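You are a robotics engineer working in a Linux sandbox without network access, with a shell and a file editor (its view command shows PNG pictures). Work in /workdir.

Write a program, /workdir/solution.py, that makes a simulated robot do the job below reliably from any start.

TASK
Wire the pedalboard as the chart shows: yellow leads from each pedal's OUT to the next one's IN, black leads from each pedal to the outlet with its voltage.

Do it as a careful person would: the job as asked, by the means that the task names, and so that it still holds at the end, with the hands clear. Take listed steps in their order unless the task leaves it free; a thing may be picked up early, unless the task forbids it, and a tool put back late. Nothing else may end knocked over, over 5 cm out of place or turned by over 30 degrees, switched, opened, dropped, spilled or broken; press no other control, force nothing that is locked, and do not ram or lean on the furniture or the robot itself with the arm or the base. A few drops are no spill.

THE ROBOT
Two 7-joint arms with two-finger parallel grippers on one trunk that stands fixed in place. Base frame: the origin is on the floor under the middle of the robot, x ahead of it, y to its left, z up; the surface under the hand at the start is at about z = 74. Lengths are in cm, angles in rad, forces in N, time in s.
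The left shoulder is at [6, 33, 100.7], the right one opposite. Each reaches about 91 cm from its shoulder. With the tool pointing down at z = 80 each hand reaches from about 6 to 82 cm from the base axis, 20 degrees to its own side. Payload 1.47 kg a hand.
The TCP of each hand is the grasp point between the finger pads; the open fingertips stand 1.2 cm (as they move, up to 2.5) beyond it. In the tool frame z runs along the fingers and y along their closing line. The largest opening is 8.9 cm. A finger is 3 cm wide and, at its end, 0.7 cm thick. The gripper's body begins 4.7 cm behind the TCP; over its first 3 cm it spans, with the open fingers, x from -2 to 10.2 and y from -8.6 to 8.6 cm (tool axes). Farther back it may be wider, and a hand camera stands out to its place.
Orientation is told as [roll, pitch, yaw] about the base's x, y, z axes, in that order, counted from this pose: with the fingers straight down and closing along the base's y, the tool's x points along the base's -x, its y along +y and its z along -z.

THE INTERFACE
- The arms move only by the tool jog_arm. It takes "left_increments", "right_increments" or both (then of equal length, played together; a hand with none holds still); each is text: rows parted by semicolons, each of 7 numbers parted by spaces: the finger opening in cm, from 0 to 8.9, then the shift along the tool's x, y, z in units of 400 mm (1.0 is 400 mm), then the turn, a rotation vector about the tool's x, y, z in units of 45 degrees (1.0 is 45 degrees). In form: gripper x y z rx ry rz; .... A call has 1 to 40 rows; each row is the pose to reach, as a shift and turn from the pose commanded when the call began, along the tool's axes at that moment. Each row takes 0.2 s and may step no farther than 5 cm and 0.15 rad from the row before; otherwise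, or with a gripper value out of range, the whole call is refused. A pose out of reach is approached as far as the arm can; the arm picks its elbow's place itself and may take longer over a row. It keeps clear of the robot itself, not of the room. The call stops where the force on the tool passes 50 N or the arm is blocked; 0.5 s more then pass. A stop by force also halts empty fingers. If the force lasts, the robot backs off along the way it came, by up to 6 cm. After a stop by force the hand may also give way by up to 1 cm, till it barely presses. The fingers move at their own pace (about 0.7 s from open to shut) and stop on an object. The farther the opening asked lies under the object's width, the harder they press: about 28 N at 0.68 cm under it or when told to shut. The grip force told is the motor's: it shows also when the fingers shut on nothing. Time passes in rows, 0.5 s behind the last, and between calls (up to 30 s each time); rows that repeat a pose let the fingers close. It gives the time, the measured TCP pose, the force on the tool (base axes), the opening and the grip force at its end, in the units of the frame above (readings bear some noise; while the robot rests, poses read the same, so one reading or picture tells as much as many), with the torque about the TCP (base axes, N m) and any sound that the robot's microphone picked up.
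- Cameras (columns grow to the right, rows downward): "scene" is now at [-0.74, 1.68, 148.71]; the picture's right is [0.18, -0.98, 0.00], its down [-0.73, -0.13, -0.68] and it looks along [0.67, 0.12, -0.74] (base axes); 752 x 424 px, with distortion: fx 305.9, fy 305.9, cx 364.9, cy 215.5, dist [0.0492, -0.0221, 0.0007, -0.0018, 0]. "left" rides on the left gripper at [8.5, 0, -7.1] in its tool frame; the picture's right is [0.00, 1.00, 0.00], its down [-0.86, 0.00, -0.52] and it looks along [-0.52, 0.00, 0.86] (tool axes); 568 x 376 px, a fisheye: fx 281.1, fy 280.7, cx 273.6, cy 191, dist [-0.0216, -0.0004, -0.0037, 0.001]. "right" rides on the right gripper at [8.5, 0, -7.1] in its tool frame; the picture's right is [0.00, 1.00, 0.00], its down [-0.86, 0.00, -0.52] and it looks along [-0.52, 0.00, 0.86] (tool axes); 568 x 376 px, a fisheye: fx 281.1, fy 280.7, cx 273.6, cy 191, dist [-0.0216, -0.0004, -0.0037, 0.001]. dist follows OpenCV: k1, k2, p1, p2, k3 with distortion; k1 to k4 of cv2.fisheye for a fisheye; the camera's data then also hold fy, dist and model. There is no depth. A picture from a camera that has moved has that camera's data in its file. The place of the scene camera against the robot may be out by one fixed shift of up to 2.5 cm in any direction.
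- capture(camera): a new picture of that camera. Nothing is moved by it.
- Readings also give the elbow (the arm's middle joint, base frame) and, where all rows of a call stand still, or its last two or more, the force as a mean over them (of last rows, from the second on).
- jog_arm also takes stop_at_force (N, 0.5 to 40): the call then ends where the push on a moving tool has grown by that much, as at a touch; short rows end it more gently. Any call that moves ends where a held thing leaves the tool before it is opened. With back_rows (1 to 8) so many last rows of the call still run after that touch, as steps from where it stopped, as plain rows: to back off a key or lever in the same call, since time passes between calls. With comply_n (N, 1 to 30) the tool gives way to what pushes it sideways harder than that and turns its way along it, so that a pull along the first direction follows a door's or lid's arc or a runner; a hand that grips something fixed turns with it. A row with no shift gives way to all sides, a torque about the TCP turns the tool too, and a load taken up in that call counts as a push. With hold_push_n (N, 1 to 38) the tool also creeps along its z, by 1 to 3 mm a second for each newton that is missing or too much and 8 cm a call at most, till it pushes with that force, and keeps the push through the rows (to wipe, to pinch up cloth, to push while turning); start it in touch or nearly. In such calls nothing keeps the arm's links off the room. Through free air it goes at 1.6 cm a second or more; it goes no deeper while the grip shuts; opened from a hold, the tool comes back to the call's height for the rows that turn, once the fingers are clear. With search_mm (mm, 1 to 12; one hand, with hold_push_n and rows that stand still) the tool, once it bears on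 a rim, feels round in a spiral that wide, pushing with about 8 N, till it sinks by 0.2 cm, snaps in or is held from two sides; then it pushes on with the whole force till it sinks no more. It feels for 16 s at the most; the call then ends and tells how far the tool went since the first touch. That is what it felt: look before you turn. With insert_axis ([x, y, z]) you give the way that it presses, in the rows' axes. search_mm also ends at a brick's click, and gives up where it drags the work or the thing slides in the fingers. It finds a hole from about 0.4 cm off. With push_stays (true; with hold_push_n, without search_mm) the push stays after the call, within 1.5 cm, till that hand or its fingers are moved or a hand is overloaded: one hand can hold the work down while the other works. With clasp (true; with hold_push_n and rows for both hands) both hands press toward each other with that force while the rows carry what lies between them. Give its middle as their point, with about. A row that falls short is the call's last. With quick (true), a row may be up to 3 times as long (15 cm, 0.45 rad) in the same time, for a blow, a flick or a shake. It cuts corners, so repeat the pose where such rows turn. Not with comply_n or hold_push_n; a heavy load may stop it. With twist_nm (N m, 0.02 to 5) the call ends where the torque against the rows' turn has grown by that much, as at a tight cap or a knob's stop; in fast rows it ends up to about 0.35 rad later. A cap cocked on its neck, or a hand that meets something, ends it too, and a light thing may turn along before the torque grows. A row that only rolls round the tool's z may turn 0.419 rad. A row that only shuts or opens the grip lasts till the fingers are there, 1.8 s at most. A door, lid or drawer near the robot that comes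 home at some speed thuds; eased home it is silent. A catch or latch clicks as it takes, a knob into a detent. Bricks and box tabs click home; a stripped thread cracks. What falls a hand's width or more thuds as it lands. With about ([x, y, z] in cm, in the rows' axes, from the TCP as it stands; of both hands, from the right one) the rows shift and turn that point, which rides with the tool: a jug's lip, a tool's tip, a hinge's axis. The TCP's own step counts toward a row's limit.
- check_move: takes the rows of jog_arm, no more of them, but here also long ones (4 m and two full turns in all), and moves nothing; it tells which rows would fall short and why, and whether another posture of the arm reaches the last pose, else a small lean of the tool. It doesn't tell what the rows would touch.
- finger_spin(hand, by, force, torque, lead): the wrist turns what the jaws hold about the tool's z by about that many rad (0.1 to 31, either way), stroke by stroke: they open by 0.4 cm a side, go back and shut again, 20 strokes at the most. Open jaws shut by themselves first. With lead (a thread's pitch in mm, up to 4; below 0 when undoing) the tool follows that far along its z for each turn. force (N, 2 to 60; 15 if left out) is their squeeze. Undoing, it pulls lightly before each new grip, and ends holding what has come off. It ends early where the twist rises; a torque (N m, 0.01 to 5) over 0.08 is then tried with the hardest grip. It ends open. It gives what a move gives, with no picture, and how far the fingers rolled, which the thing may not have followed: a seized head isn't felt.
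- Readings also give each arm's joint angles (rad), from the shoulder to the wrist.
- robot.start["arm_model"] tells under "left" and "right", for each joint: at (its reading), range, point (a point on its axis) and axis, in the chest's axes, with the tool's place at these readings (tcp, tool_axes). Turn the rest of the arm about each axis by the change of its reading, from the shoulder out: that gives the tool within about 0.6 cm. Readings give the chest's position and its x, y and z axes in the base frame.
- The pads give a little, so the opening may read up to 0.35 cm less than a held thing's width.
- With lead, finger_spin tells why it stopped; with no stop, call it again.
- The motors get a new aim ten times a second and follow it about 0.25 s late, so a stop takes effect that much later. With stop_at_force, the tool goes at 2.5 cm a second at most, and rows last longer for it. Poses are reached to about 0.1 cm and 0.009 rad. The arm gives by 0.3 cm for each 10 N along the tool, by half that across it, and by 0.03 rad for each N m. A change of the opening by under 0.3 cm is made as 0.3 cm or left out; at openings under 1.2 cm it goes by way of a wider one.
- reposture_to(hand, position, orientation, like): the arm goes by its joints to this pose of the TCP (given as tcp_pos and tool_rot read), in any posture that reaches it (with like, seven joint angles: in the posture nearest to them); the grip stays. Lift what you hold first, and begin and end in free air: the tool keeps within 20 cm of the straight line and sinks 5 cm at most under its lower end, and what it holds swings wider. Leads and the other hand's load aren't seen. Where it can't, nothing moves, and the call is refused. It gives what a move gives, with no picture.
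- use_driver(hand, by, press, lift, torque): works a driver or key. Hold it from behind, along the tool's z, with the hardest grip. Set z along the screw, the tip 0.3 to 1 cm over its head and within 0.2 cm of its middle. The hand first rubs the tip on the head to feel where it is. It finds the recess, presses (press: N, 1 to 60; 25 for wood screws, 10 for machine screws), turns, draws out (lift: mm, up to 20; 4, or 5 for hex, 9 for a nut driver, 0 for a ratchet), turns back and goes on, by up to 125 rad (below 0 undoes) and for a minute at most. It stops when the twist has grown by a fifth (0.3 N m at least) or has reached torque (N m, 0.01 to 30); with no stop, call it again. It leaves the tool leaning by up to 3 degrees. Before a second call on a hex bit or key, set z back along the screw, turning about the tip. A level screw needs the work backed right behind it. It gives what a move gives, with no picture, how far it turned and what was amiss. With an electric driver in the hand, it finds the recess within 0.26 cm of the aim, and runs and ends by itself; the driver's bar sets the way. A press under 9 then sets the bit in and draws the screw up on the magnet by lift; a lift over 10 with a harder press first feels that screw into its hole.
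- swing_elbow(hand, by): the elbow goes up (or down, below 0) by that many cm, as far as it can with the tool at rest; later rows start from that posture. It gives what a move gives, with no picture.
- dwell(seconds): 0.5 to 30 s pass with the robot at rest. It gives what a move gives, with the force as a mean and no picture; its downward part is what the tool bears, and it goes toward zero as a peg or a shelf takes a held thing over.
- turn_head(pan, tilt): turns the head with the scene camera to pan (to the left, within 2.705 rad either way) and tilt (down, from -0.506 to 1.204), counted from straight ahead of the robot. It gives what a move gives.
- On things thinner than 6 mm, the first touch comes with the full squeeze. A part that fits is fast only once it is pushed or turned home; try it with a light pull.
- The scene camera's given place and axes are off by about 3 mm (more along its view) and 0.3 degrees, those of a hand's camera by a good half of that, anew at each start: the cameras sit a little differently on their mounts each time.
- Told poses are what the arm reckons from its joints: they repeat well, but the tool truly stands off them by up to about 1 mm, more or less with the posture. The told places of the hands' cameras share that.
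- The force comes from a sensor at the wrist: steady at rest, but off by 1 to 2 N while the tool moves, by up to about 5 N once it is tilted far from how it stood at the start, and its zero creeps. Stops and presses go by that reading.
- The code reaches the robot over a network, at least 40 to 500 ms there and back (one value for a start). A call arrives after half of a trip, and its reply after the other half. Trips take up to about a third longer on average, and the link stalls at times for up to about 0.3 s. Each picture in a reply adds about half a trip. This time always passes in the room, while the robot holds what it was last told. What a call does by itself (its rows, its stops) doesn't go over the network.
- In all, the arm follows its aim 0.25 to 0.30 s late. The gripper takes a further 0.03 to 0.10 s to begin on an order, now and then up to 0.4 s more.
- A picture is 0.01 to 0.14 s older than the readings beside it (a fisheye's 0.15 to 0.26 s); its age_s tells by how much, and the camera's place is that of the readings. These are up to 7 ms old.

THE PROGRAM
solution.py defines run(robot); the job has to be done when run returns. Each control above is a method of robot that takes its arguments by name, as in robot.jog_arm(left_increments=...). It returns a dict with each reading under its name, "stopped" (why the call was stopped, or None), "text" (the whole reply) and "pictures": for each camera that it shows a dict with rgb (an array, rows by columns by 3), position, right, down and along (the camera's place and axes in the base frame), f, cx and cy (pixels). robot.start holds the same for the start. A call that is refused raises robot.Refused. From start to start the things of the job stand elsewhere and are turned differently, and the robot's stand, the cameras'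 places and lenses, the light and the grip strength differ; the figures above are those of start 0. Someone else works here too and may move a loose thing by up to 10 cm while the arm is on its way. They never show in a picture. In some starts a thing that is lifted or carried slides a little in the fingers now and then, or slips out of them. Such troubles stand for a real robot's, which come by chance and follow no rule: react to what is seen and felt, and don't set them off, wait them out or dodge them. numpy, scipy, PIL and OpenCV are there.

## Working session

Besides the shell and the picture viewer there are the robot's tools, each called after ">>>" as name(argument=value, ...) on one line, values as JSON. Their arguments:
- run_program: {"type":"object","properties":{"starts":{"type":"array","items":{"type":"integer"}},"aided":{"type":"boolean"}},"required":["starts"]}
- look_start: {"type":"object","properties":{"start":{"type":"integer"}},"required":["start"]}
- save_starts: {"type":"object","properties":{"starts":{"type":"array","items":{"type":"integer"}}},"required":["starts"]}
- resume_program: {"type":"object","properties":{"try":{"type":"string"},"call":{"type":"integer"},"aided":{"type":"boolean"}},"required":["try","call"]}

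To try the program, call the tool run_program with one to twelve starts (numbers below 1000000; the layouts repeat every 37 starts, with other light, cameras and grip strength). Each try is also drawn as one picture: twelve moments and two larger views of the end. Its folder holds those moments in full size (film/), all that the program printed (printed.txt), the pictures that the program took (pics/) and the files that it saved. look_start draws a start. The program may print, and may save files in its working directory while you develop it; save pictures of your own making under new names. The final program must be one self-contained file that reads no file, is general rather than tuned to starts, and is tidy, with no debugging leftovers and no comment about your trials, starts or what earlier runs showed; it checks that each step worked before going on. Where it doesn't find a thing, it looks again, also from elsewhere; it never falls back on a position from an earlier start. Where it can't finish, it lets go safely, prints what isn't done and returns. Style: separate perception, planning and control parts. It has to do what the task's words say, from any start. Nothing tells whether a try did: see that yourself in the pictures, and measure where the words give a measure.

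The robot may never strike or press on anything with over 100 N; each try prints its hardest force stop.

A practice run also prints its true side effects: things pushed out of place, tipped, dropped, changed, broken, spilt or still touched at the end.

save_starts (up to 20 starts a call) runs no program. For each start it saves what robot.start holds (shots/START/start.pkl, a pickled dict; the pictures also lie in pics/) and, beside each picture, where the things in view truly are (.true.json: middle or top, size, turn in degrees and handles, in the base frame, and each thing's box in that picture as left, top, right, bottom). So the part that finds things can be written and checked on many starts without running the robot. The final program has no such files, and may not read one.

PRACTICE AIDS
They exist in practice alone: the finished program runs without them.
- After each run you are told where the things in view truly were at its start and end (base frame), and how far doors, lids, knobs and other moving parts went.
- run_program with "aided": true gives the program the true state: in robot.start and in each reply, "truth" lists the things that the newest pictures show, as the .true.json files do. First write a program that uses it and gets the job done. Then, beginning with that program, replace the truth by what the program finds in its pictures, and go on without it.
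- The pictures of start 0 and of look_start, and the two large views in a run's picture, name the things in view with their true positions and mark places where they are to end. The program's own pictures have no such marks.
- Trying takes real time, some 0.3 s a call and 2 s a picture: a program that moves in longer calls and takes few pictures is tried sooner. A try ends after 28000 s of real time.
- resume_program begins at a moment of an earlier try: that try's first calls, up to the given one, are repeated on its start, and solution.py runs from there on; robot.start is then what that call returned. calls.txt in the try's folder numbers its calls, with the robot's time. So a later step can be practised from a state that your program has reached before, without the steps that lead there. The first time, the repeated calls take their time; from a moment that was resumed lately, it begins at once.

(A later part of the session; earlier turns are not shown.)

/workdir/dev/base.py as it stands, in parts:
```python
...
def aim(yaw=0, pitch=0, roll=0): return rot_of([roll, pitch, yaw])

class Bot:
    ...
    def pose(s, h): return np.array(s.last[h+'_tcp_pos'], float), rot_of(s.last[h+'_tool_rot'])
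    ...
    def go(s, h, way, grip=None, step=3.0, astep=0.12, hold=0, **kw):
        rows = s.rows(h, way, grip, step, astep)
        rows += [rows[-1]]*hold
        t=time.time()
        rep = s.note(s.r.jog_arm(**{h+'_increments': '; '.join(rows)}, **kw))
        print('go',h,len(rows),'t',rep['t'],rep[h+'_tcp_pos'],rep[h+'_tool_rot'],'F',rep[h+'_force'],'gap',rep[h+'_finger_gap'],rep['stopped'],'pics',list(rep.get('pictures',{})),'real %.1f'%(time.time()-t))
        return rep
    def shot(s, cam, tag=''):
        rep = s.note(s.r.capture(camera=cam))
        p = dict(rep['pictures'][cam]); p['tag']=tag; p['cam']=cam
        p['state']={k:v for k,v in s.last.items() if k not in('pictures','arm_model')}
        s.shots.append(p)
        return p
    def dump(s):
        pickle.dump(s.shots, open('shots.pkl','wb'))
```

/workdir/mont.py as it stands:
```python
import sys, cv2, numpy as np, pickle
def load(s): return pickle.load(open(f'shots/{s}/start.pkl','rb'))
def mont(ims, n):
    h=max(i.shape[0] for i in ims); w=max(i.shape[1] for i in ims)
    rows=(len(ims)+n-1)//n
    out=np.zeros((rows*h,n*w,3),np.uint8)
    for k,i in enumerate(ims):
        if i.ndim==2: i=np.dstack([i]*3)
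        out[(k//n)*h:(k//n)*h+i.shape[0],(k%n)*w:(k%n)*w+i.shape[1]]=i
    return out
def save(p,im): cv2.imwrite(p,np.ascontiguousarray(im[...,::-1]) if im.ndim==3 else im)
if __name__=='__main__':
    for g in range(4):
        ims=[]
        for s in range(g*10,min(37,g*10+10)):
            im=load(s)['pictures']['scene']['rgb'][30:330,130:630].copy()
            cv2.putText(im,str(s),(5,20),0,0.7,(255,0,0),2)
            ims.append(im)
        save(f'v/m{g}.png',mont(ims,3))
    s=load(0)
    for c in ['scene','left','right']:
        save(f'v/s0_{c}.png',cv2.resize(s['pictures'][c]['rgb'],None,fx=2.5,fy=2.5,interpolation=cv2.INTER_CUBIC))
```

```bash
cd /workdir; ls runs/003_start0 runs/003_start0/*/; cat runs/003_start0/calls.txt | head -8 | cut -c1-200; cat > dev/vshots.py <<'E'
import sys,pickle,cv2
sys.path.insert(0,'/workdir')
from mont import *
sh=pickle.load(open(sys.argv[1]+'/shots.pkl','rb'))
idx=[int(a) for a in sys.argv[4:]] or range(len(sh))
sc=float(sys.argv[2])
ims=[]
for i in idx:
    im=cv2.resize(sh[i]['rgb'],None,fx=sc,fy=sc,interpolation=cv2.INTER_CUBIC)
    cv2.putText(im,f"{i} {sh[i]['tag']}",(5,20),0,0.6,(255,0,0),2); ims.append(im)
save('/workdir/v/a.png',mont(ims,int(sys.argv[3])))
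E
python3 dev/vshots.py runs/003_start0 1.0 3 1 2 3 4 5 6 8 10 11
```

```text
runs/003_start0:
calls.txt
film
film.png
pics
printed.txt
shots.pkl
solution.py

runs/003_start0/film/:
00_0s.png
01_5s.png
02_5s.png
03_10s.png
04_16s.png
05_23s.png
06_23s.png
07_29s.png
08_29s.png
09_32s.png
10_32s.png
11_32s.png

runs/003_start0/pics/:
000_left.json
000_left.png
000_right.json
000_right.png
000_scene.json
000_scene.png
003_scene.json
003_scene.png
005_right.json
005_right.png
008_right.json
008_right.png
010_right.json
010_right.png
012_right.json
012_right.png
015_right.json
015_right.png
017_right.json
017_right.png
019_right.json
019_right.png
021_right.json
021_right.png
023_right.json
023_right.png
027_right.json
027_right.png
030_right.json
030_right.png
031_scene.json
031_scene.png
033_scene.json
033_scene.png
1 2.4 s jog_arm
2 4.8 s jog_arm
3 4.9 s capture
4 8.3 s jog_arm
5 8.4 s capture
6 10.3 s jog_arm
7 10.4 s capture
8 12.2 s jog_arm
```

View /workdir/v/a.png

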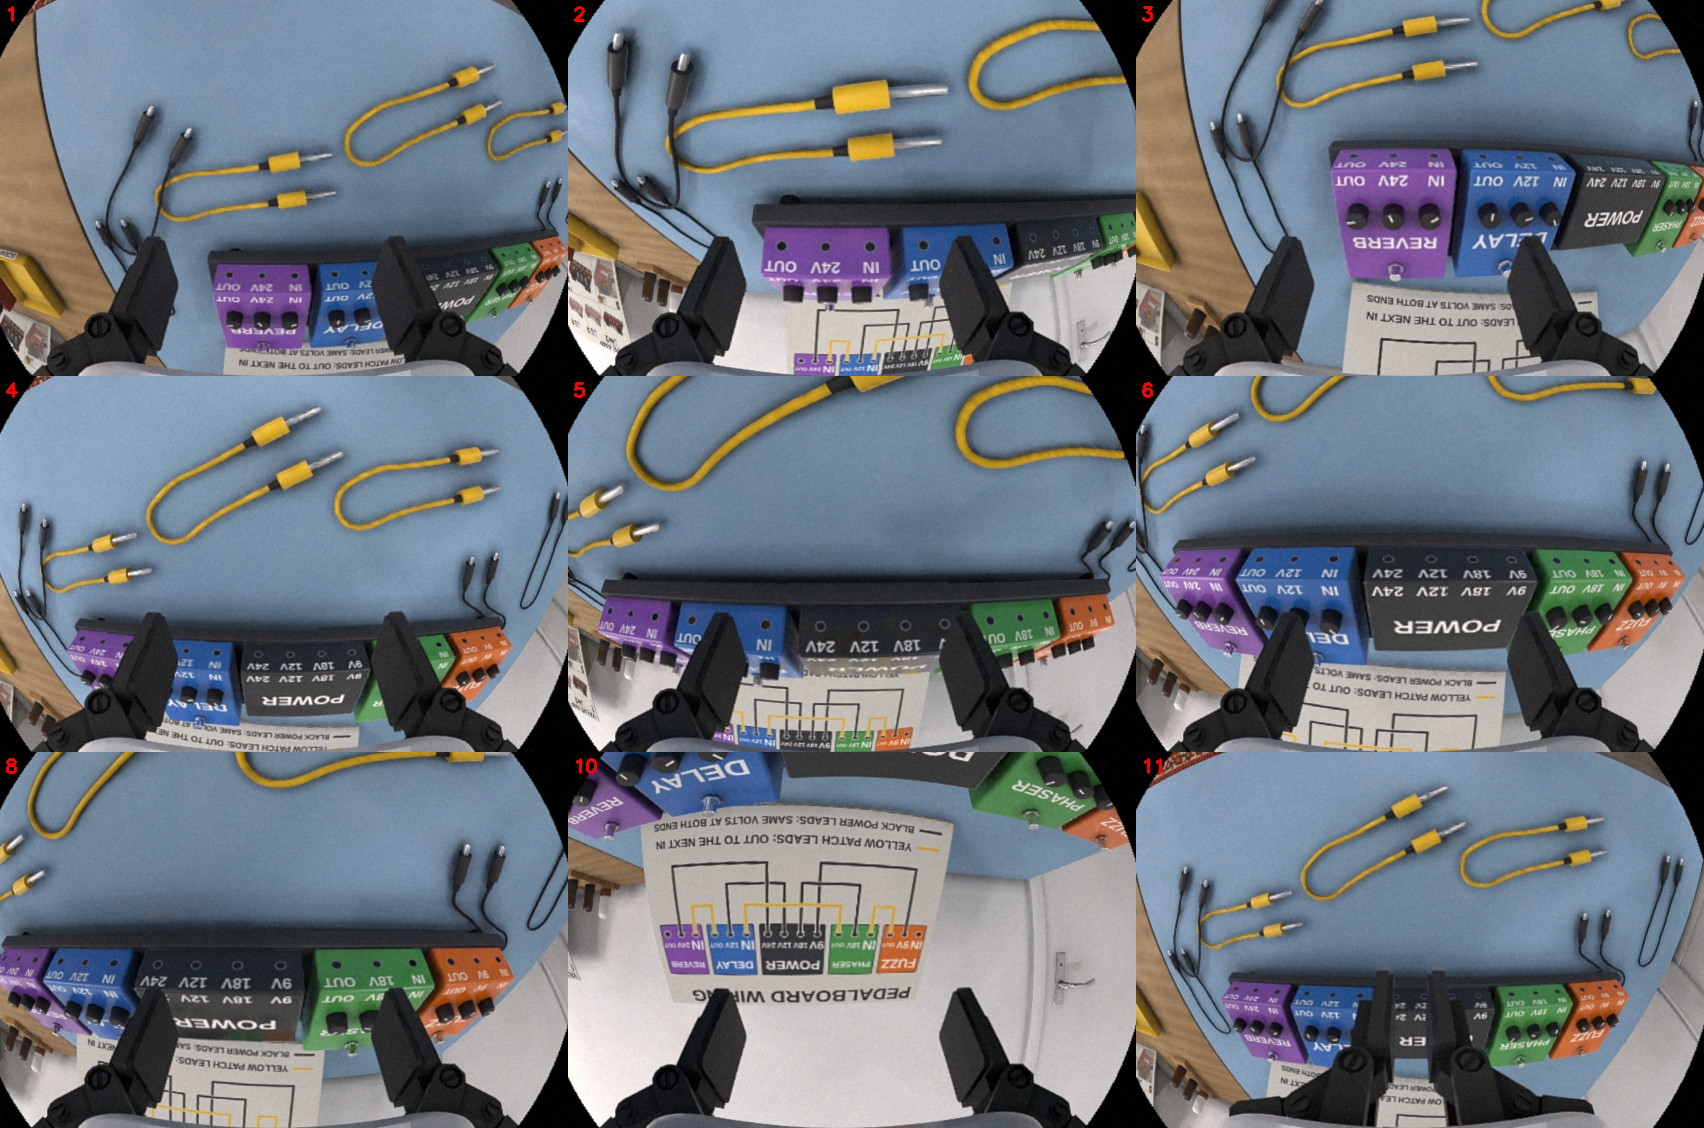

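```bash
cd /workdir; python3 - <<'E'
import pickle,cv2
from mont import *
sh=pickle.load(open('runs/003_start0/shots.pkl','rb'))
a=cv2.resize(sh[2]['rgb'][20:340,20:568],None,fx=3,fy=3,interpolation=cv2.INTER_CUBIC)
save('v/a.png',a)
a=cv2.resize(sh[5]['rgb'][180:320,20:568],None,fx=3,fy=3,interpolation=cv2.INTER_CUBIC)
b=cv2.resize(sh[8]['rgb'][170:310,0:548],None,fx=3,fy=3,interpolation=cv2.INTER_CUBIC)
c=cv2.resize(sh[6]['rgb'][150:290,20:568],None,fx=3,fy=3,interpolation=cv2.INTER_CUBIC)
save('v/b.png',mont([a,b,c],1))
E
```

```text
(no output)
```

View /workdir/v/a.png

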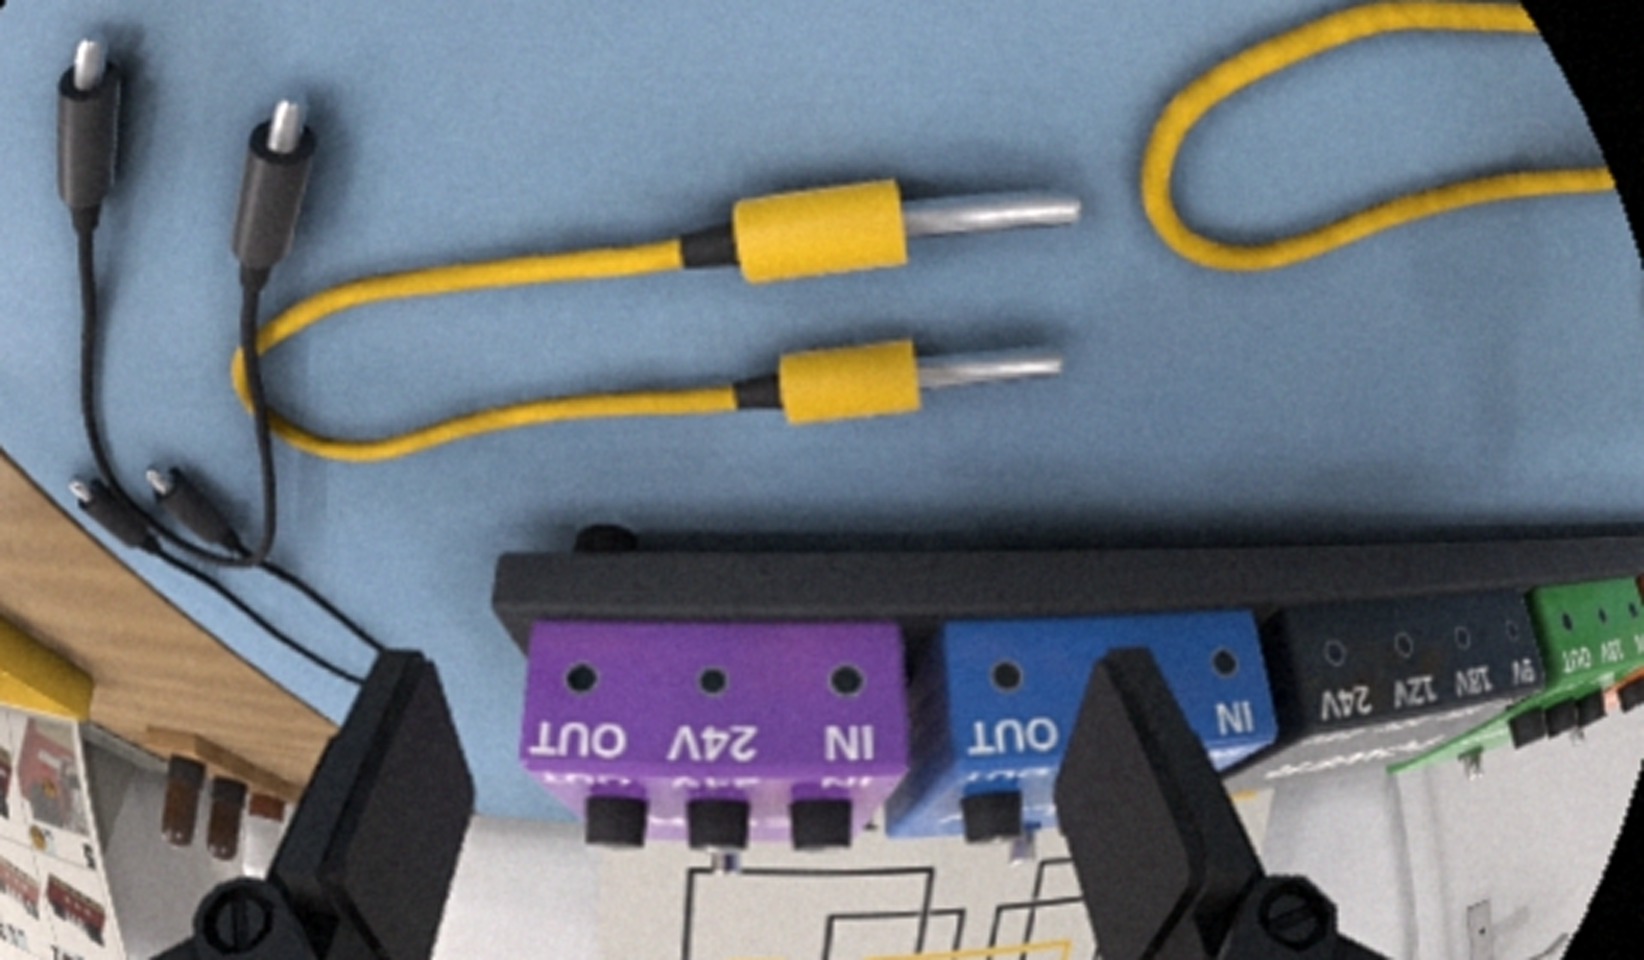

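View /workdir/v/b.png

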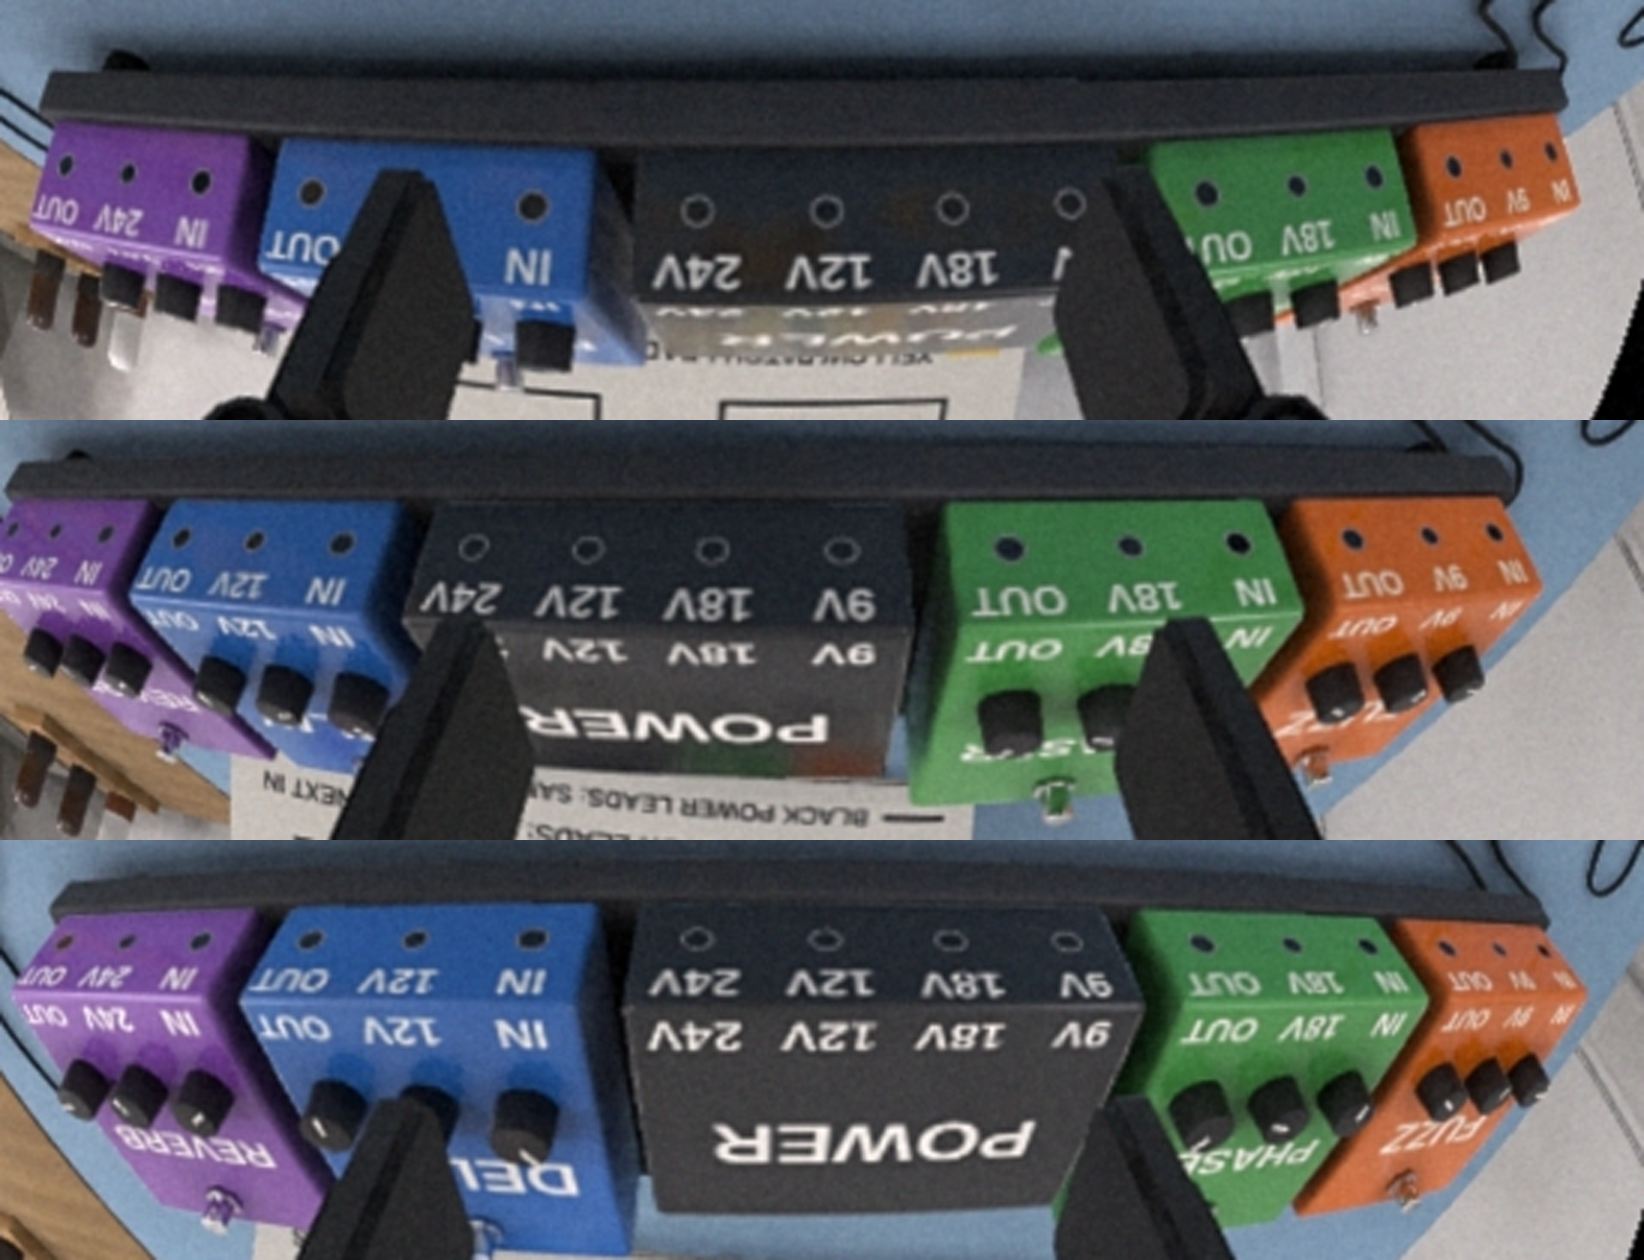

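```bash
cd /workdir; cat > dev/cam.py <<'E'
import numpy as np, cv2
class View:
    def __init__(s,p):
        s.rgb=p['rgb']; s.pos=np.array(p['position'],float)
        R=np.array([p['right'],p['down'],p['along']],float).T
        u,_,vt=np.linalg.svd(R); s.R=u@vt
        s.f=np.array([p['f'],p.get('fy',p['f'])]); s.c=np.array([p['cx'],p['cy']]); s.k=np.array(p['dist'],float); s.fish=p['model']=='fisheye'
    def project(s,P):
        q=(np.asarray(P,float)-s.pos)@s.R
        if s.fish:
            r=np.hypot(q[...,0],q[...,1])+1e-12; t=np.arctan2(r,q[...,2]); t2=t*t; k=s.k
            d=t*(1+t2*(k[0]+t2*(k[1]+t2*(k[2]+t2*k[3]))))
            return q[...,:2]*(d/r)[...,None]*s.f+s.c
        x=q[...,0]/q[...,2]; y=q[...,1]/q[...,2]; r2=x*x+y*y; k1,k2,p1,p2,k3=s.k
        g=1+r2*(k1+r2*(k2+r2*k3))
        return np.stack([x*g+2*p1*x*y+p2*(r2+2*x*x),y*g+p1*(r2+2*y*y)+2*p2*x*y],-1)*s.f+s.c
    def ray(s,uv):
        m=(np.asarray(uv,float)-s.c)/s.f
        if s.fish:
            d=np.hypot(m[...,0],m[...,1])+1e-12; t=d.copy(); k=s.k
            for _ in range(8):
                t2=t*t; t=d/(1+t2*(k[0]+t2*(k[1]+t2*(k[2]+t2*k[3]))))
            q=np.concatenate([m*(np.sin(t)/d)[...,None],np.cos(t)[...,None]],-1)
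        else:
            K=np.eye(3); n=cv2.undistortPoints(m.reshape(-1,1,2),K,s.k).reshape(m.shape)
            q=np.concatenate([n,np.ones_like(n[...,:1])],-1); q/=np.linalg.norm(q,axis=-1,keepdims=True)
        return q@s.R.T
    def onz(s,uv,z):
        d=s.ray(uv); return s.pos+d*((z-s.pos[2])/d[...,2])[...,None]
def tri(obs):
    A=np.zeros((3,3)); b=np.zeros(3)
    for v,uv in obs:
        d=v.ray(uv); M=np.eye(3)-np.outer(d,d); A+=M; b+=M@v.pos
    P=np.linalg.solve(A,b)
    return P,[round(float(np.linalg.norm(v.project(P)-uv)),2) for v,uv in obs]
E
python3 - <<'E'
import sys,pickle; sys.path.insert(0,'dev')
from cam import *
np.set_printoptions(precision=2,suppress=True)
sh=pickle.load(open('runs/003_start0/shots.pkl','rb'))
V=[View(s) for s in sh]
def p2(x,y): return V[2],np.array([20+(x+.5)/3-.5,20+(y+.5)/3-.5])
def p5(x,y): return V[5],np.array([20+(x+.5)/3-.5,180+(y+.5)/3-.5])
def p8(x,y): return V[8],np.array([0+(x+.5)/3-.5,170+(y-420+.5)/3-.5])
def p6(x,y): return V[6],np.array([20+(x+.5)/3-.5,150+(y-840+.5)/3-.5])
pts={'rOUT':[p2(581,679),p5(66,163),p6(65,942)],
'r24':[p2(712,680),p5(127,173),p6(127,941),p8(55,530)],
'rIN':[p2(846,680),p5(201,182),p6(201,941),p8(109,534)],
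'dOUT':[p2(1006,676),p5(311,191),p6(312,940),p8(181,537)],
'd12':[p6(414,939),p8(254,540)],
'dIN':[p2(1224,662),p5(532,205),p6(532,939),p8(342,543)],
'p24':[p2(1335,652),p5(697,210),p6(697,939),p8(474,547)],
'p12':[p2(1403,644),p5(827,210),p6(825,939),p8(588,549)],
'p18':[p2(1462,637),p5(953,208),p6(950,940),p8(712,550)],
'p9':[p2(1512,630),p5(1070,203),p6(1066,942),p8(842,550)],
'gOUT':[p2(1566,621),p5(1207,193),p6(1202,944),p8(1009,548)],
'g18':[p2(1602,615),p5(1297,186),p6(1292,945),p8(1130,546)],
'gIN':[p5(1374,177),p6(1367,946),p8(1238,543)],
'fOUT':[p5(1453,166),p6(1447,948),p8(1353,539)],
'f9':[p5(1506,159),p6(1498,950),p8(1429,536)],
'fIN':[p5(1551,152),p6(1543,950),p8(1494,533)],
'rev bot R':[p2(534,622),p5(58,122)],
'rev bot L':[p2(897,622),p5(243,133),p6(252,910)],
'rev top L':[p2(905,765),p6(212,993)],
'del bot L':[p2(1254,611),p5(596,149),p6(598,905)],
'del top L':[p2(1276,738),p6(605,1000)],
'pow top L':[p6(1141,1001),p8(911,627),p2(1543,688)],
'pow top R':[p6(632,1010),p5(636,300),p8(406,622)],
'pow back L':[p6(1090,1205),p8(893,775)],
'board botR':[p2(500,554),p5(52,72),p6(62,893)],
'board topR':[p2(492,602),p5(42,105),p6(52,912)],
'knob r':[p2(820,845),p6(205,1112),p8(125,688)],
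'sw r':[p2(725,865),p6(220,1212),p8(170,745)],
}
for k,o in pts.items(): print(k,*tri(o))
for n,(x,y) in dict(tip=(1081,209),sh=(904,222),back=(738,241),boot=(682,251),e1=(893,180),e2=(906,264),c1=(560,254),c2=(560,281),pin1=(990,201),pin2=(990,230),tip2=(1062,365),sh2=(918,374),back2=(783,388),boot2=(736,394)).items():
    print(n,V[2].onz(p2(x,y)[1],74.7))
for n,(x,y) in dict(tip=(88,48),sh=(90,84),back=(87,195),boot=(85,230),tip2=(288,108),sh2=(283,143),back2=(262,255),boot2=(254,288)).items():
    print(n,V[2].onz(p2(x,y)[1],74.6))
E
```

```text
rOUT [ 70.43 -12.36  78.77] [0.5, 0.1, 0.44]
r24 [70.43 -9.15 78.78] [1.08, 0.44, 0.43, 0.15]
rIN [70.53 -5.94 78.74] [1.02, 0.74, 0.83, 0.87]
dOUT [70.47 -1.93 78.75] [0.88, 0.07, 0.58, 0.2]
d12 [70.62  1.11 78.64] [0.26, 0.23]
dIN [70.5   4.47 78.73] [1.04, 0.21, 1.15, 0.53]
p24 [70.5   8.59 78.73] [1.04, 0.27, 1.27, 0.75]
p12 [70.53 11.7  78.7 ] [0.87, 0.6, 1.34, 0.7]
p18 [70.53 14.8  78.7 ] [0.76, 0.7, 1.4, 0.69]
p9 [70.56 17.93 78.69] [0.76, 0.62, 1.56, 0.83]
gOUT [70.6  22.07 78.64] [0.63, 0.7, 1.21, 0.51]
g18 [70.59 25.27 78.66] [0.66, 0.75, 1.04, 0.64]
gIN [70.62 28.48 78.64] [0.62, 1.24, 0.81]
fOUT [70.67 32.56 78.6 ] [0.34, 0.88, 0.74]
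f9 [70.69 35.75 78.61] [0.51, 1.09, 0.75]
fIN [70.61 38.89 78.64] [0.37, 1.02, 0.82]
rev bot R [ 70.64 -13.76  77.22] [0.58, 0.43]
rev bot L [70.38 -4.68 77.3 ] [1.65, 0.86, 1.95]
rev top L [70.67 -4.53 80.77] [0.49, 0.42]
del bot L [70.55  5.93 77.21] [0.78, 0.79, 1.57]
del top L [70.97  6.34 80.69] [2.58, 3.09]
pow top L [70.76 19.41 80.8 ] [1.82, 1.64, 0.84]
pow top R [70.78  7.17 80.96] [0.43, 0.24, 0.28]
pow back L [77.83 19.7  81.81] [2.36, 2.41]
board botR [ 70.58 -15.09  75.49] [3.36, 0.94, 3.18]
board topR [ 70.68 -15.06  76.7 ] [1.21, 0.28, 1.03]
knob r [74.46 -6.27 82.14] [0.98, 2.58, 1.82]
sw r [80.5  -9.14 81.95] [1.25, 0.88, 0.65]
tip [59.43 -2.72 74.7 ]
sh [59.98 -5.65 74.7 ]
back [60.46 -8.34 74.7 ]
boot [60.67 -9.28 74.7 ]
e1 [59.12 -5.92 74.7 ]
e2 [60.92 -5.5  74.7 ]
c1 [ 60.64 -11.36  74.7 ]
c2 [ 61.28 -11.47  74.7 ]
pin1 [59.43 -4.3  74.7 ]
pin2 [60.05 -4.18 74.7 ]
tip2 [63.43 -1.95 74.7 ]
sh2 [63.87 -4.86 74.7 ]
back2 [64.37 -7.52 74.7 ]
boot2 [64.56 -8.46 74.7 ]
tip [ 54.78 -18.71  74.6 ]
sh [ 55.46 -19.04  74.6 ]
back [ 57.72 -20.56  74.6 ]
boot [ 58.53 -21.19  74.6 ]
tip2 [ 57.03 -15.31  74.6 ]
sh2 [ 57.68 -15.67  74.6 ]
back2 [ 60.05 -17.19  74.6 ]
boot2 [ 60.86 -17.79  74.6 ]
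```

```bash
cd /workdir; cat > dev/e2.py <<'E'
def look_rot(direction, up=(0,0,1)):
    # tool rotation whose camera looks along direction
    a=np.array(direction,float); a/=np.linalg.norm(a)
    r=np.cross(np.array(up,float),a); r/=np.linalg.norm(r); d=np.cross(a,r)
    C=np.array([[0,1,0],[-0.856,0,-0.517],[-0.517,0,0.856]]).T
    return np.array([r,d,a]).T@C.T
def run(robot):
    b=Bot(robot)
    try:
        b.go('right',[([45,-20,105],aim())])
        b.go('left',[([45,12,98],aim())])
        for tgt in ([45,-6,97],[40,-6,101],[51,-6,100]):
            R=aim(0,0,0.0)
            d=np.array([45,12,97.])-tgt
            yaw=np.arctan2(d[1],d[0])
            # camera looks toward +y: tool yaw = yaw, leaning
            if tgt[0]==45:
                b.go('right',[([45,-20,105],aim(-1.5)),([45,-20,105],aim(-1.57,0.3))])
            R=aim(yaw-np.pi,1.45)
            b.go('right',[(np.array(tgt)+[0,3,-8],R)])
            for g in ((8.9,3.0,2.2,1.4,0.0) if tgt[0]==45 else (1.4,)):
                b.go('left',[([45,12,98],aim())],grip=g,hold=5)
                b.shot('right',f'g{g}')
                if tgt[0]==45: b.shot('left',f'g{g}')
        b.shot('scene')
        b.go('left',[([45,12,98],aim(1.57))],grip=1.4,hold=2); b.shot('right','front')
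        b.go('left',[([45,12,98],aim(1.57))],grip=2.6,hold=4); b.shot('right','front')
    finally:
        b.dump()
E
cat dev/base.py dev/e2.py > solution.py
```

```text
(no output)
```

>>> run_program(starts=[0])

```text
start 0: the program ran to its end; ended at 33 s after 30 calls; force stops 0; side effects: none; picture: runs/004_start0/film.png
truly, at the start (base frame, cm): patch lead middle [55.6, 20.5, 74.3]; patch plug middle [50.6, 28.7, 74.7], turned -2.0 degrees; patch plug middle [54.4, 30.0, 74.7], turned -14.0 degrees; patch lead middle [56.6, 3.3, 74.3]; patch plug middle [50.4, 10.6, 74.7], turned 7.0 degrees; patch plug middle [53.9, 12.5, 74.7], turned -4.0 degrees; patch lead middle [63.9, -14.8, 74.3]; patch plug middle [60.0, -6.1, 74.7], turned -15.0 degrees; patch plug middle [63.9, -5.3, 74.7], turned -29.0 degrees; power lead middle [63.6, 48.9, 74.3]; power plug middle [53.9, 46.3, 74.6], turned 76.0 degrees; power plug middle [53.6, 50.3, 74.6], turned -22.0 degrees; power lead middle [70.7, 39.8, 74.2]; power plug middle [63.8, 32.2, 74.6], turned 95.0 degrees; power plug middle [63.1, 36.2, 74.6], turned -74.0 degrees; power lead middle [65.8, -23.4, 74.6]
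truly, at the end (base frame, cm): patch lead middle [55.6, 20.5, 74.3]; patch plug middle [50.6, 28.7, 74.7], turned -2.0 degrees; patch plug middle [54.4, 30.0, 74.7], turned -14.0 degrees; patch lead middle [56.6, 3.3, 74.3]; patch plug middle [50.4, 10.6, 74.7], turned 7.0 degrees; patch plug middle [53.9, 12.5, 74.7], turned -4.0 degrees; patch lead middle [63.9, -14.8, 74.3]; patch plug middle [60.0, -6.1, 74.7], turned -15.0 degrees; patch plug middle [63.9, -5.3, 74.7], turned -29.0 degrees; power lead middle [63.6, 48.9, 74.3]; power plug middle [53.9, 46.3, 74.6], turned 76.0 degrees; power plug middle [53.6, 50.3, 74.6], turned -22.0 degrees; power lead middle [70.7, 39.8, 74.2]; power plug middle [63.8, 32.2, 74.6], turned 95.0 degrees; power plug middle [63.1, 36.2, 74.6], turned -74.0 degrees; power lead middle [65.8, -23.4, 74.6]
go right 4 t 1.4 [44.96, -20.02, 104.99] [0.0, 0.0, 0.0] F [0.1, 0.0, 0.1] gap 8.87 None pics [] real 1.9
go left 7 t 3.6 [44.99, 12.04, 98.01] [0.002, 0.002, 0.002] F [-0.1, 0.0, 0.1] gap 8.87 None pics [] real 3.3
go right 16 t 7.4 [45.03, -19.93, 105.01] [-0.002, 0.299, -1.573] F [0.1, 0.7, 0.2] gap 8.87 None pics [] real 4.2
go right 10 t 10.0 [45.02, -3.02, 88.99] [0.005, 1.45, -1.562] F [0.8, 0.6, -0.3] gap 8.87 None pics [] real 3.1
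go left 6 t 11.8 [44.99, 11.98, 98.02] [0.002, 0.002, 0.002] F [0.2, -0.1, 0.1] gap 8.87 None pics [] real 1.8
go left 6 t 13.9 [44.99, 11.98, 98.02] [0.001, 0.002, -0.008] F [-0.1, -0.1, 0.2] gap 2.99 None pics [] real 1.8
go left 6 t 16.0 [45.0, 11.98, 98.02] [0.002, 0.002, 0.0] F [0.1, -0.2, 0.0] gap 2.2 None pics [] real 2.2
go left 6 t 18.1 [44.96, 11.98, 97.91] [-0.006, -0.009, 0.0] F [0.2, 0.1, 0.0] gap 1.39 None pics [] real 2.2
go left 6 t 20.1 [45.1, 11.97, 98.0] [0.002, 0.002, 0.0] F [0.1, -0.3, -0.2] gap 0.0 None pics [] real 2.1
go right 3 t 21.6 [39.94, -3.03, 93.03] [0.014, 1.452, -1.831] F [0.4, 0.3, 0.2] gap 8.87 None pics [] real 1.6
go left 6 t 23.4 [44.99, 12.05, 98.0] [0.002, 0.002, 0.0] F [0.1, -0.4, 0.2] gap 1.39 None pics [] real 1.7
go right 5 t 25.2 [50.96, -3.02, 91.94] [-0.021, 1.449, -1.264] F [0.4, 0.9, 0.3] gap 8.87 None pics [] real 1.9
go left 6 t 27.0 [44.99, 12.05, 98.0] [0.002, 0.002, 0.0] F [0.0, -0.2, 0.0] gap 1.39 None pics [] real 2.1
go left 16 t 31.1 [44.98, 11.95, 98.0] [-0.005, 0.001, 1.574] F [-0.2, 0.0, 0.1] gap 1.39 None pics [] real 3.9
go left 5 t 32.8 [44.98, 12.04, 98.01] [0.004, 0.004, 1.574] F [0.1, 0.0, -0.1] gap 2.61 None pics [] real 1.6
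```

```bash
cd /workdir; python3 dev/vshots.py runs/004_start0 1.0 3 0 2 6 10 11 13 1 3 7
```

```text
(no output)
```

View /workdir/v/a.png

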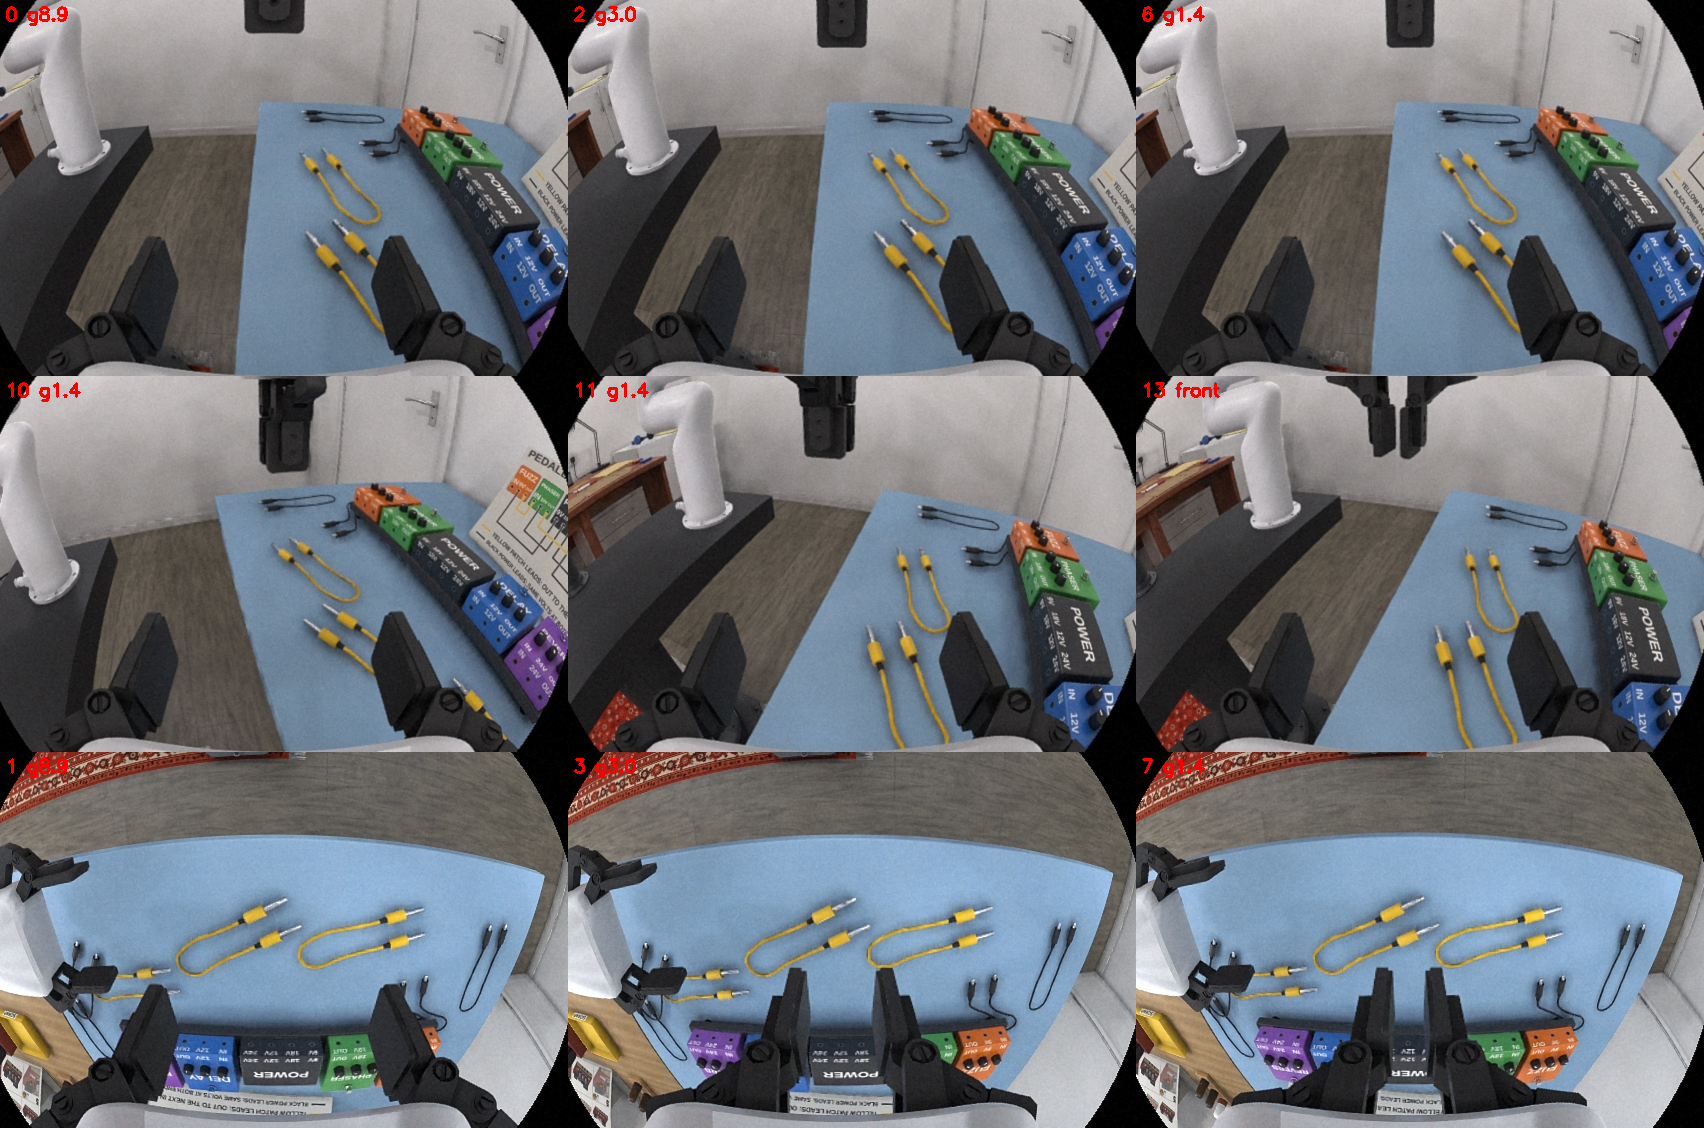

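```bash
cd /workdir; python3 - <<'E'
import sys,pickle; sys.path.insert(0,'dev')
from cam import *
from mont import *
np.set_printoptions(precision=2,suppress=True)
sh=pickle.load(open('runs/004_start0/shots.pkl','rb'))
V=[View(s) for s in sh]
ims=[]
def ortho(v,o,ax,ay,n=(12,10),s=50):
    gx,gy=np.meshgrid(np.arange(n[0]*s)/s-n[0]/2,np.arange(n[1]*s)/s-n[1]/2)
    P=np.array(o)+gx[...,None]*np.array(ax)+gy[...,None]*np.array(ay)
    uv=v.project(P).astype(np.float32)
    im=cv2.remap(v.rgb,uv[...,0],uv[...,1],cv2.INTER_CUBIC)
    im=(255*(im/255.)**0.6).astype(np.uint8)
    for k in range(0,n[0]*s,s): im[::4,k]=(255,0,0) if k!=n[0]*s//2 else (0,255,0)
    for k in range(0,n[1]*s,s): im[k,::4]=(255,0,0) if k!=n[1]*s//2 else (0,255,0)
    return im
for i,g in ((0,8.87),(2,3),(6,1.4),(8,0),(10,1.4)):
    t=np.array(sh[i]['state']['left_tcp_pos'])
    ims.append(ortho(V[i],t-[0,g/2+0.35,0],[1,0,0],[0,0,-1],(10,10)))
t=np.array(sh[13]['state']['left_tcp_pos'])
ims.append(ortho(V[13],t-[0,1.5,0],[1,0,0],[0,0,-1],(10,10)))
save('v/a.png',mont(ims,3))
E
```

```text
(no output)
```

View /workdir/v/a.png

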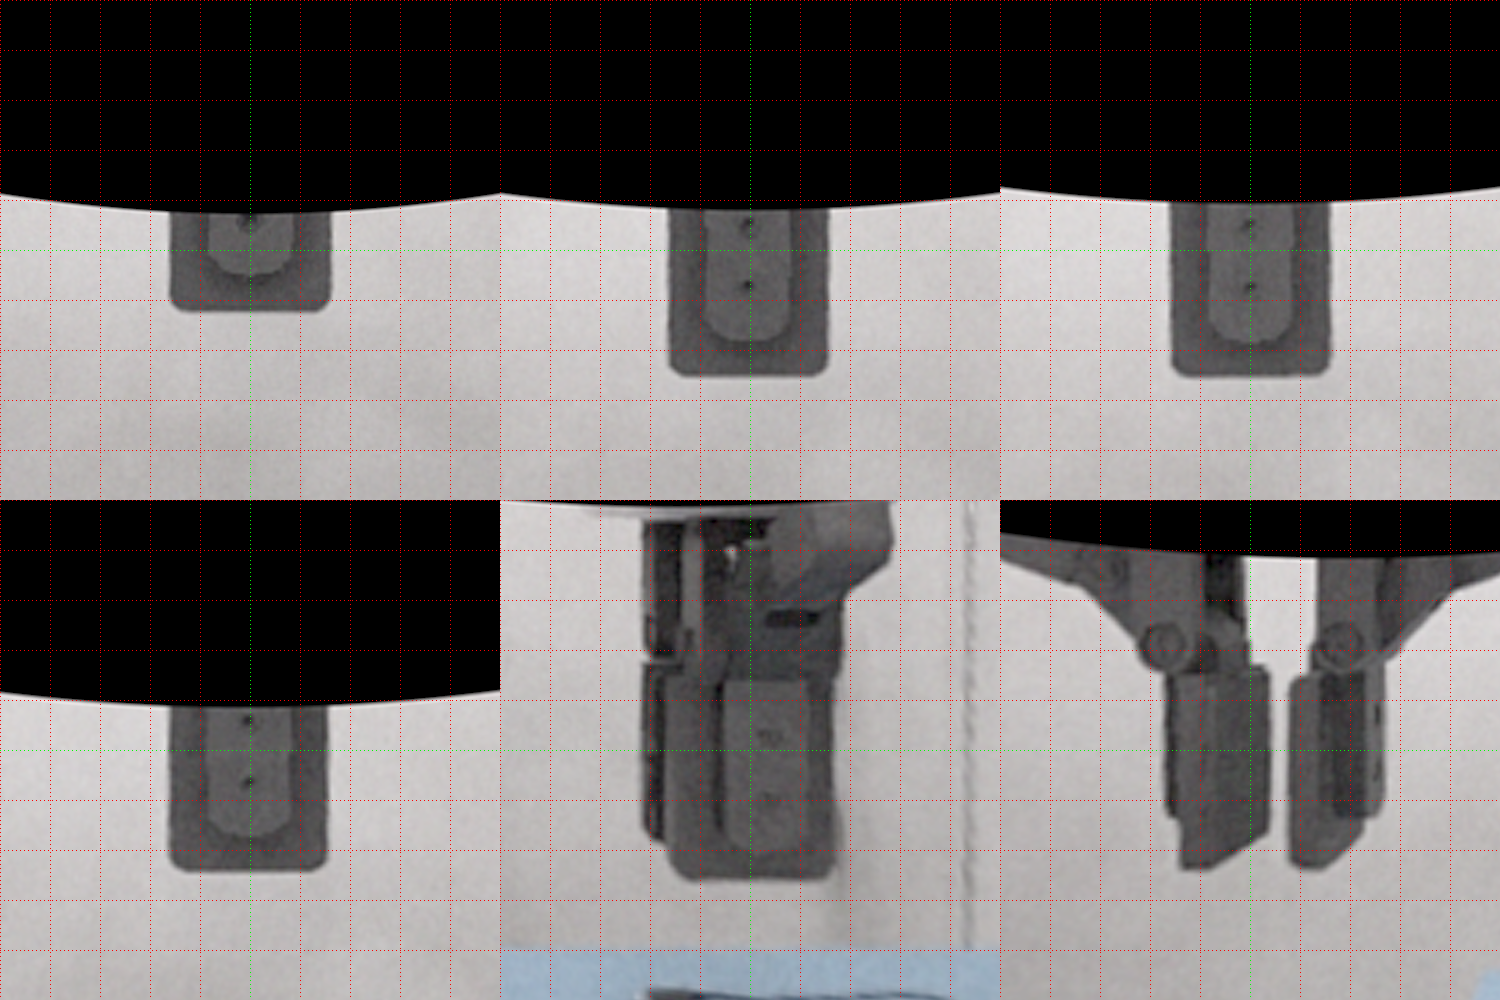

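```bash
cd /workdir; cat > dev/e3.py <<'E'
def tool_for(phi, tilt):
    return aim(phi+np.pi, tilt)
def run(robot):
    b=Bot(robot)
    try:
        h='left'
        b.go('right',[([50,-5,100],aim(-0.8,0.3))])
        b.go('right',[([56,8,84],aim(-2.1,1.0))])
        phi=np.radians(109); tilt=0.12
        d=np.array([np.cos(phi),np.sin(phi),0])
        sh=np.array([54.4,30.0,74.7])+0.3*d
        R=tool_for(phi,tilt)
        # pad centre on the plug axis
        pad=sh-1.9*d
        lift=0.06+1.2*np.sin(tilt)
        tipmid=np.array([pad[0],pad[1],74+lift])+d*(0.7-lift)*np.tan(tilt)
        tcp=tipmid-2.5*R[:,2]
        b.go(h,[([45,28,100],aim(2.5))],grip=2.8,astep=0.14)
        rep=b.go(h,[(tcp+[0,0,8],R)],astep=0.14); print(rep['text'])
        b.shot(h,'above'); 
        b.go(h,[(tcp+[0,0,1],R)])
        rep=b.go(h,[(tcp-[0,0,1],R)],step=0.15,stop_at_force=3); print(rep['text'])
        p,_=b.pose(h); print('touch',p-tcp)
        b.go(h,[(p+[0,0,0.08],R)])
        b.shot(h,'down')
        p,_=b.pose(h)
        rep=b.go(h,[(p,R)],grip=0); print(rep['text'])
        p,Rg=b.pose(h)
        sh_t=Rg.T@(sh-p); d_t=Rg.T@d; print('in hand',sh_t,d_t)
        b.shot(h,'shut'); b.shot('right','shut')
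        b.go(h,[(p+[0,0,5],R)]); b.shot(h,'up'); b.shot('right','up')
        sock=np.array([70.65,32.56,78.66]); n=np.array([1,0,0.])
        R2=tool_for(0,tilt)
        at=lambda back: sock-n*back-R2@sh_t
        b.go(h,[(at(9),R2)],step=2,astep=0.1); b.shot(h,'pre'); b.shot('right','pre')
        b.go(h,[(at(3.5),R2)],step=1);b.go(h,[(at(3.5),R2)],step=1); b.shot(h,'pre2'); b.shot('right','pre2')
        rep=b.go(h,[(at(1.5),R2)],step=0.15,stop_at_force=4); print(rep['text'], 'depth',3-(at(0)-b.pose(h)[0])@n)
        b.shot('right','touch')
        p,Rg=b.pose(h)
        rep=b.go(h,[(p,Rg)],hold=3,hold_push_n=25,search_mm=4,insert_axis=list(Rg.T@n)); print(rep['text'], 'depth',3-(at(0)-b.pose(h)[0])@n,b.pose(h)[0]-at(0))
        b.shot('right','in'); b.shot(h,'in')
        p,Rg=b.pose(h)
        rep=b.go(h,[(p,Rg)],grip=2.0); print(rep['text'])
        b.go(h,[(p+[0,0,4],Rg)],step=1); b.shot('right','rel')
        b.go(h,[(p+[-8,0,14],aim(np.pi))]); b.shot(h,'after'); b.shot('right','after'); b.shot('scene')
    finally:
        b.dump()
E
cat dev/base.py dev/e3.py > solution.py
```

```text
(no output)
```

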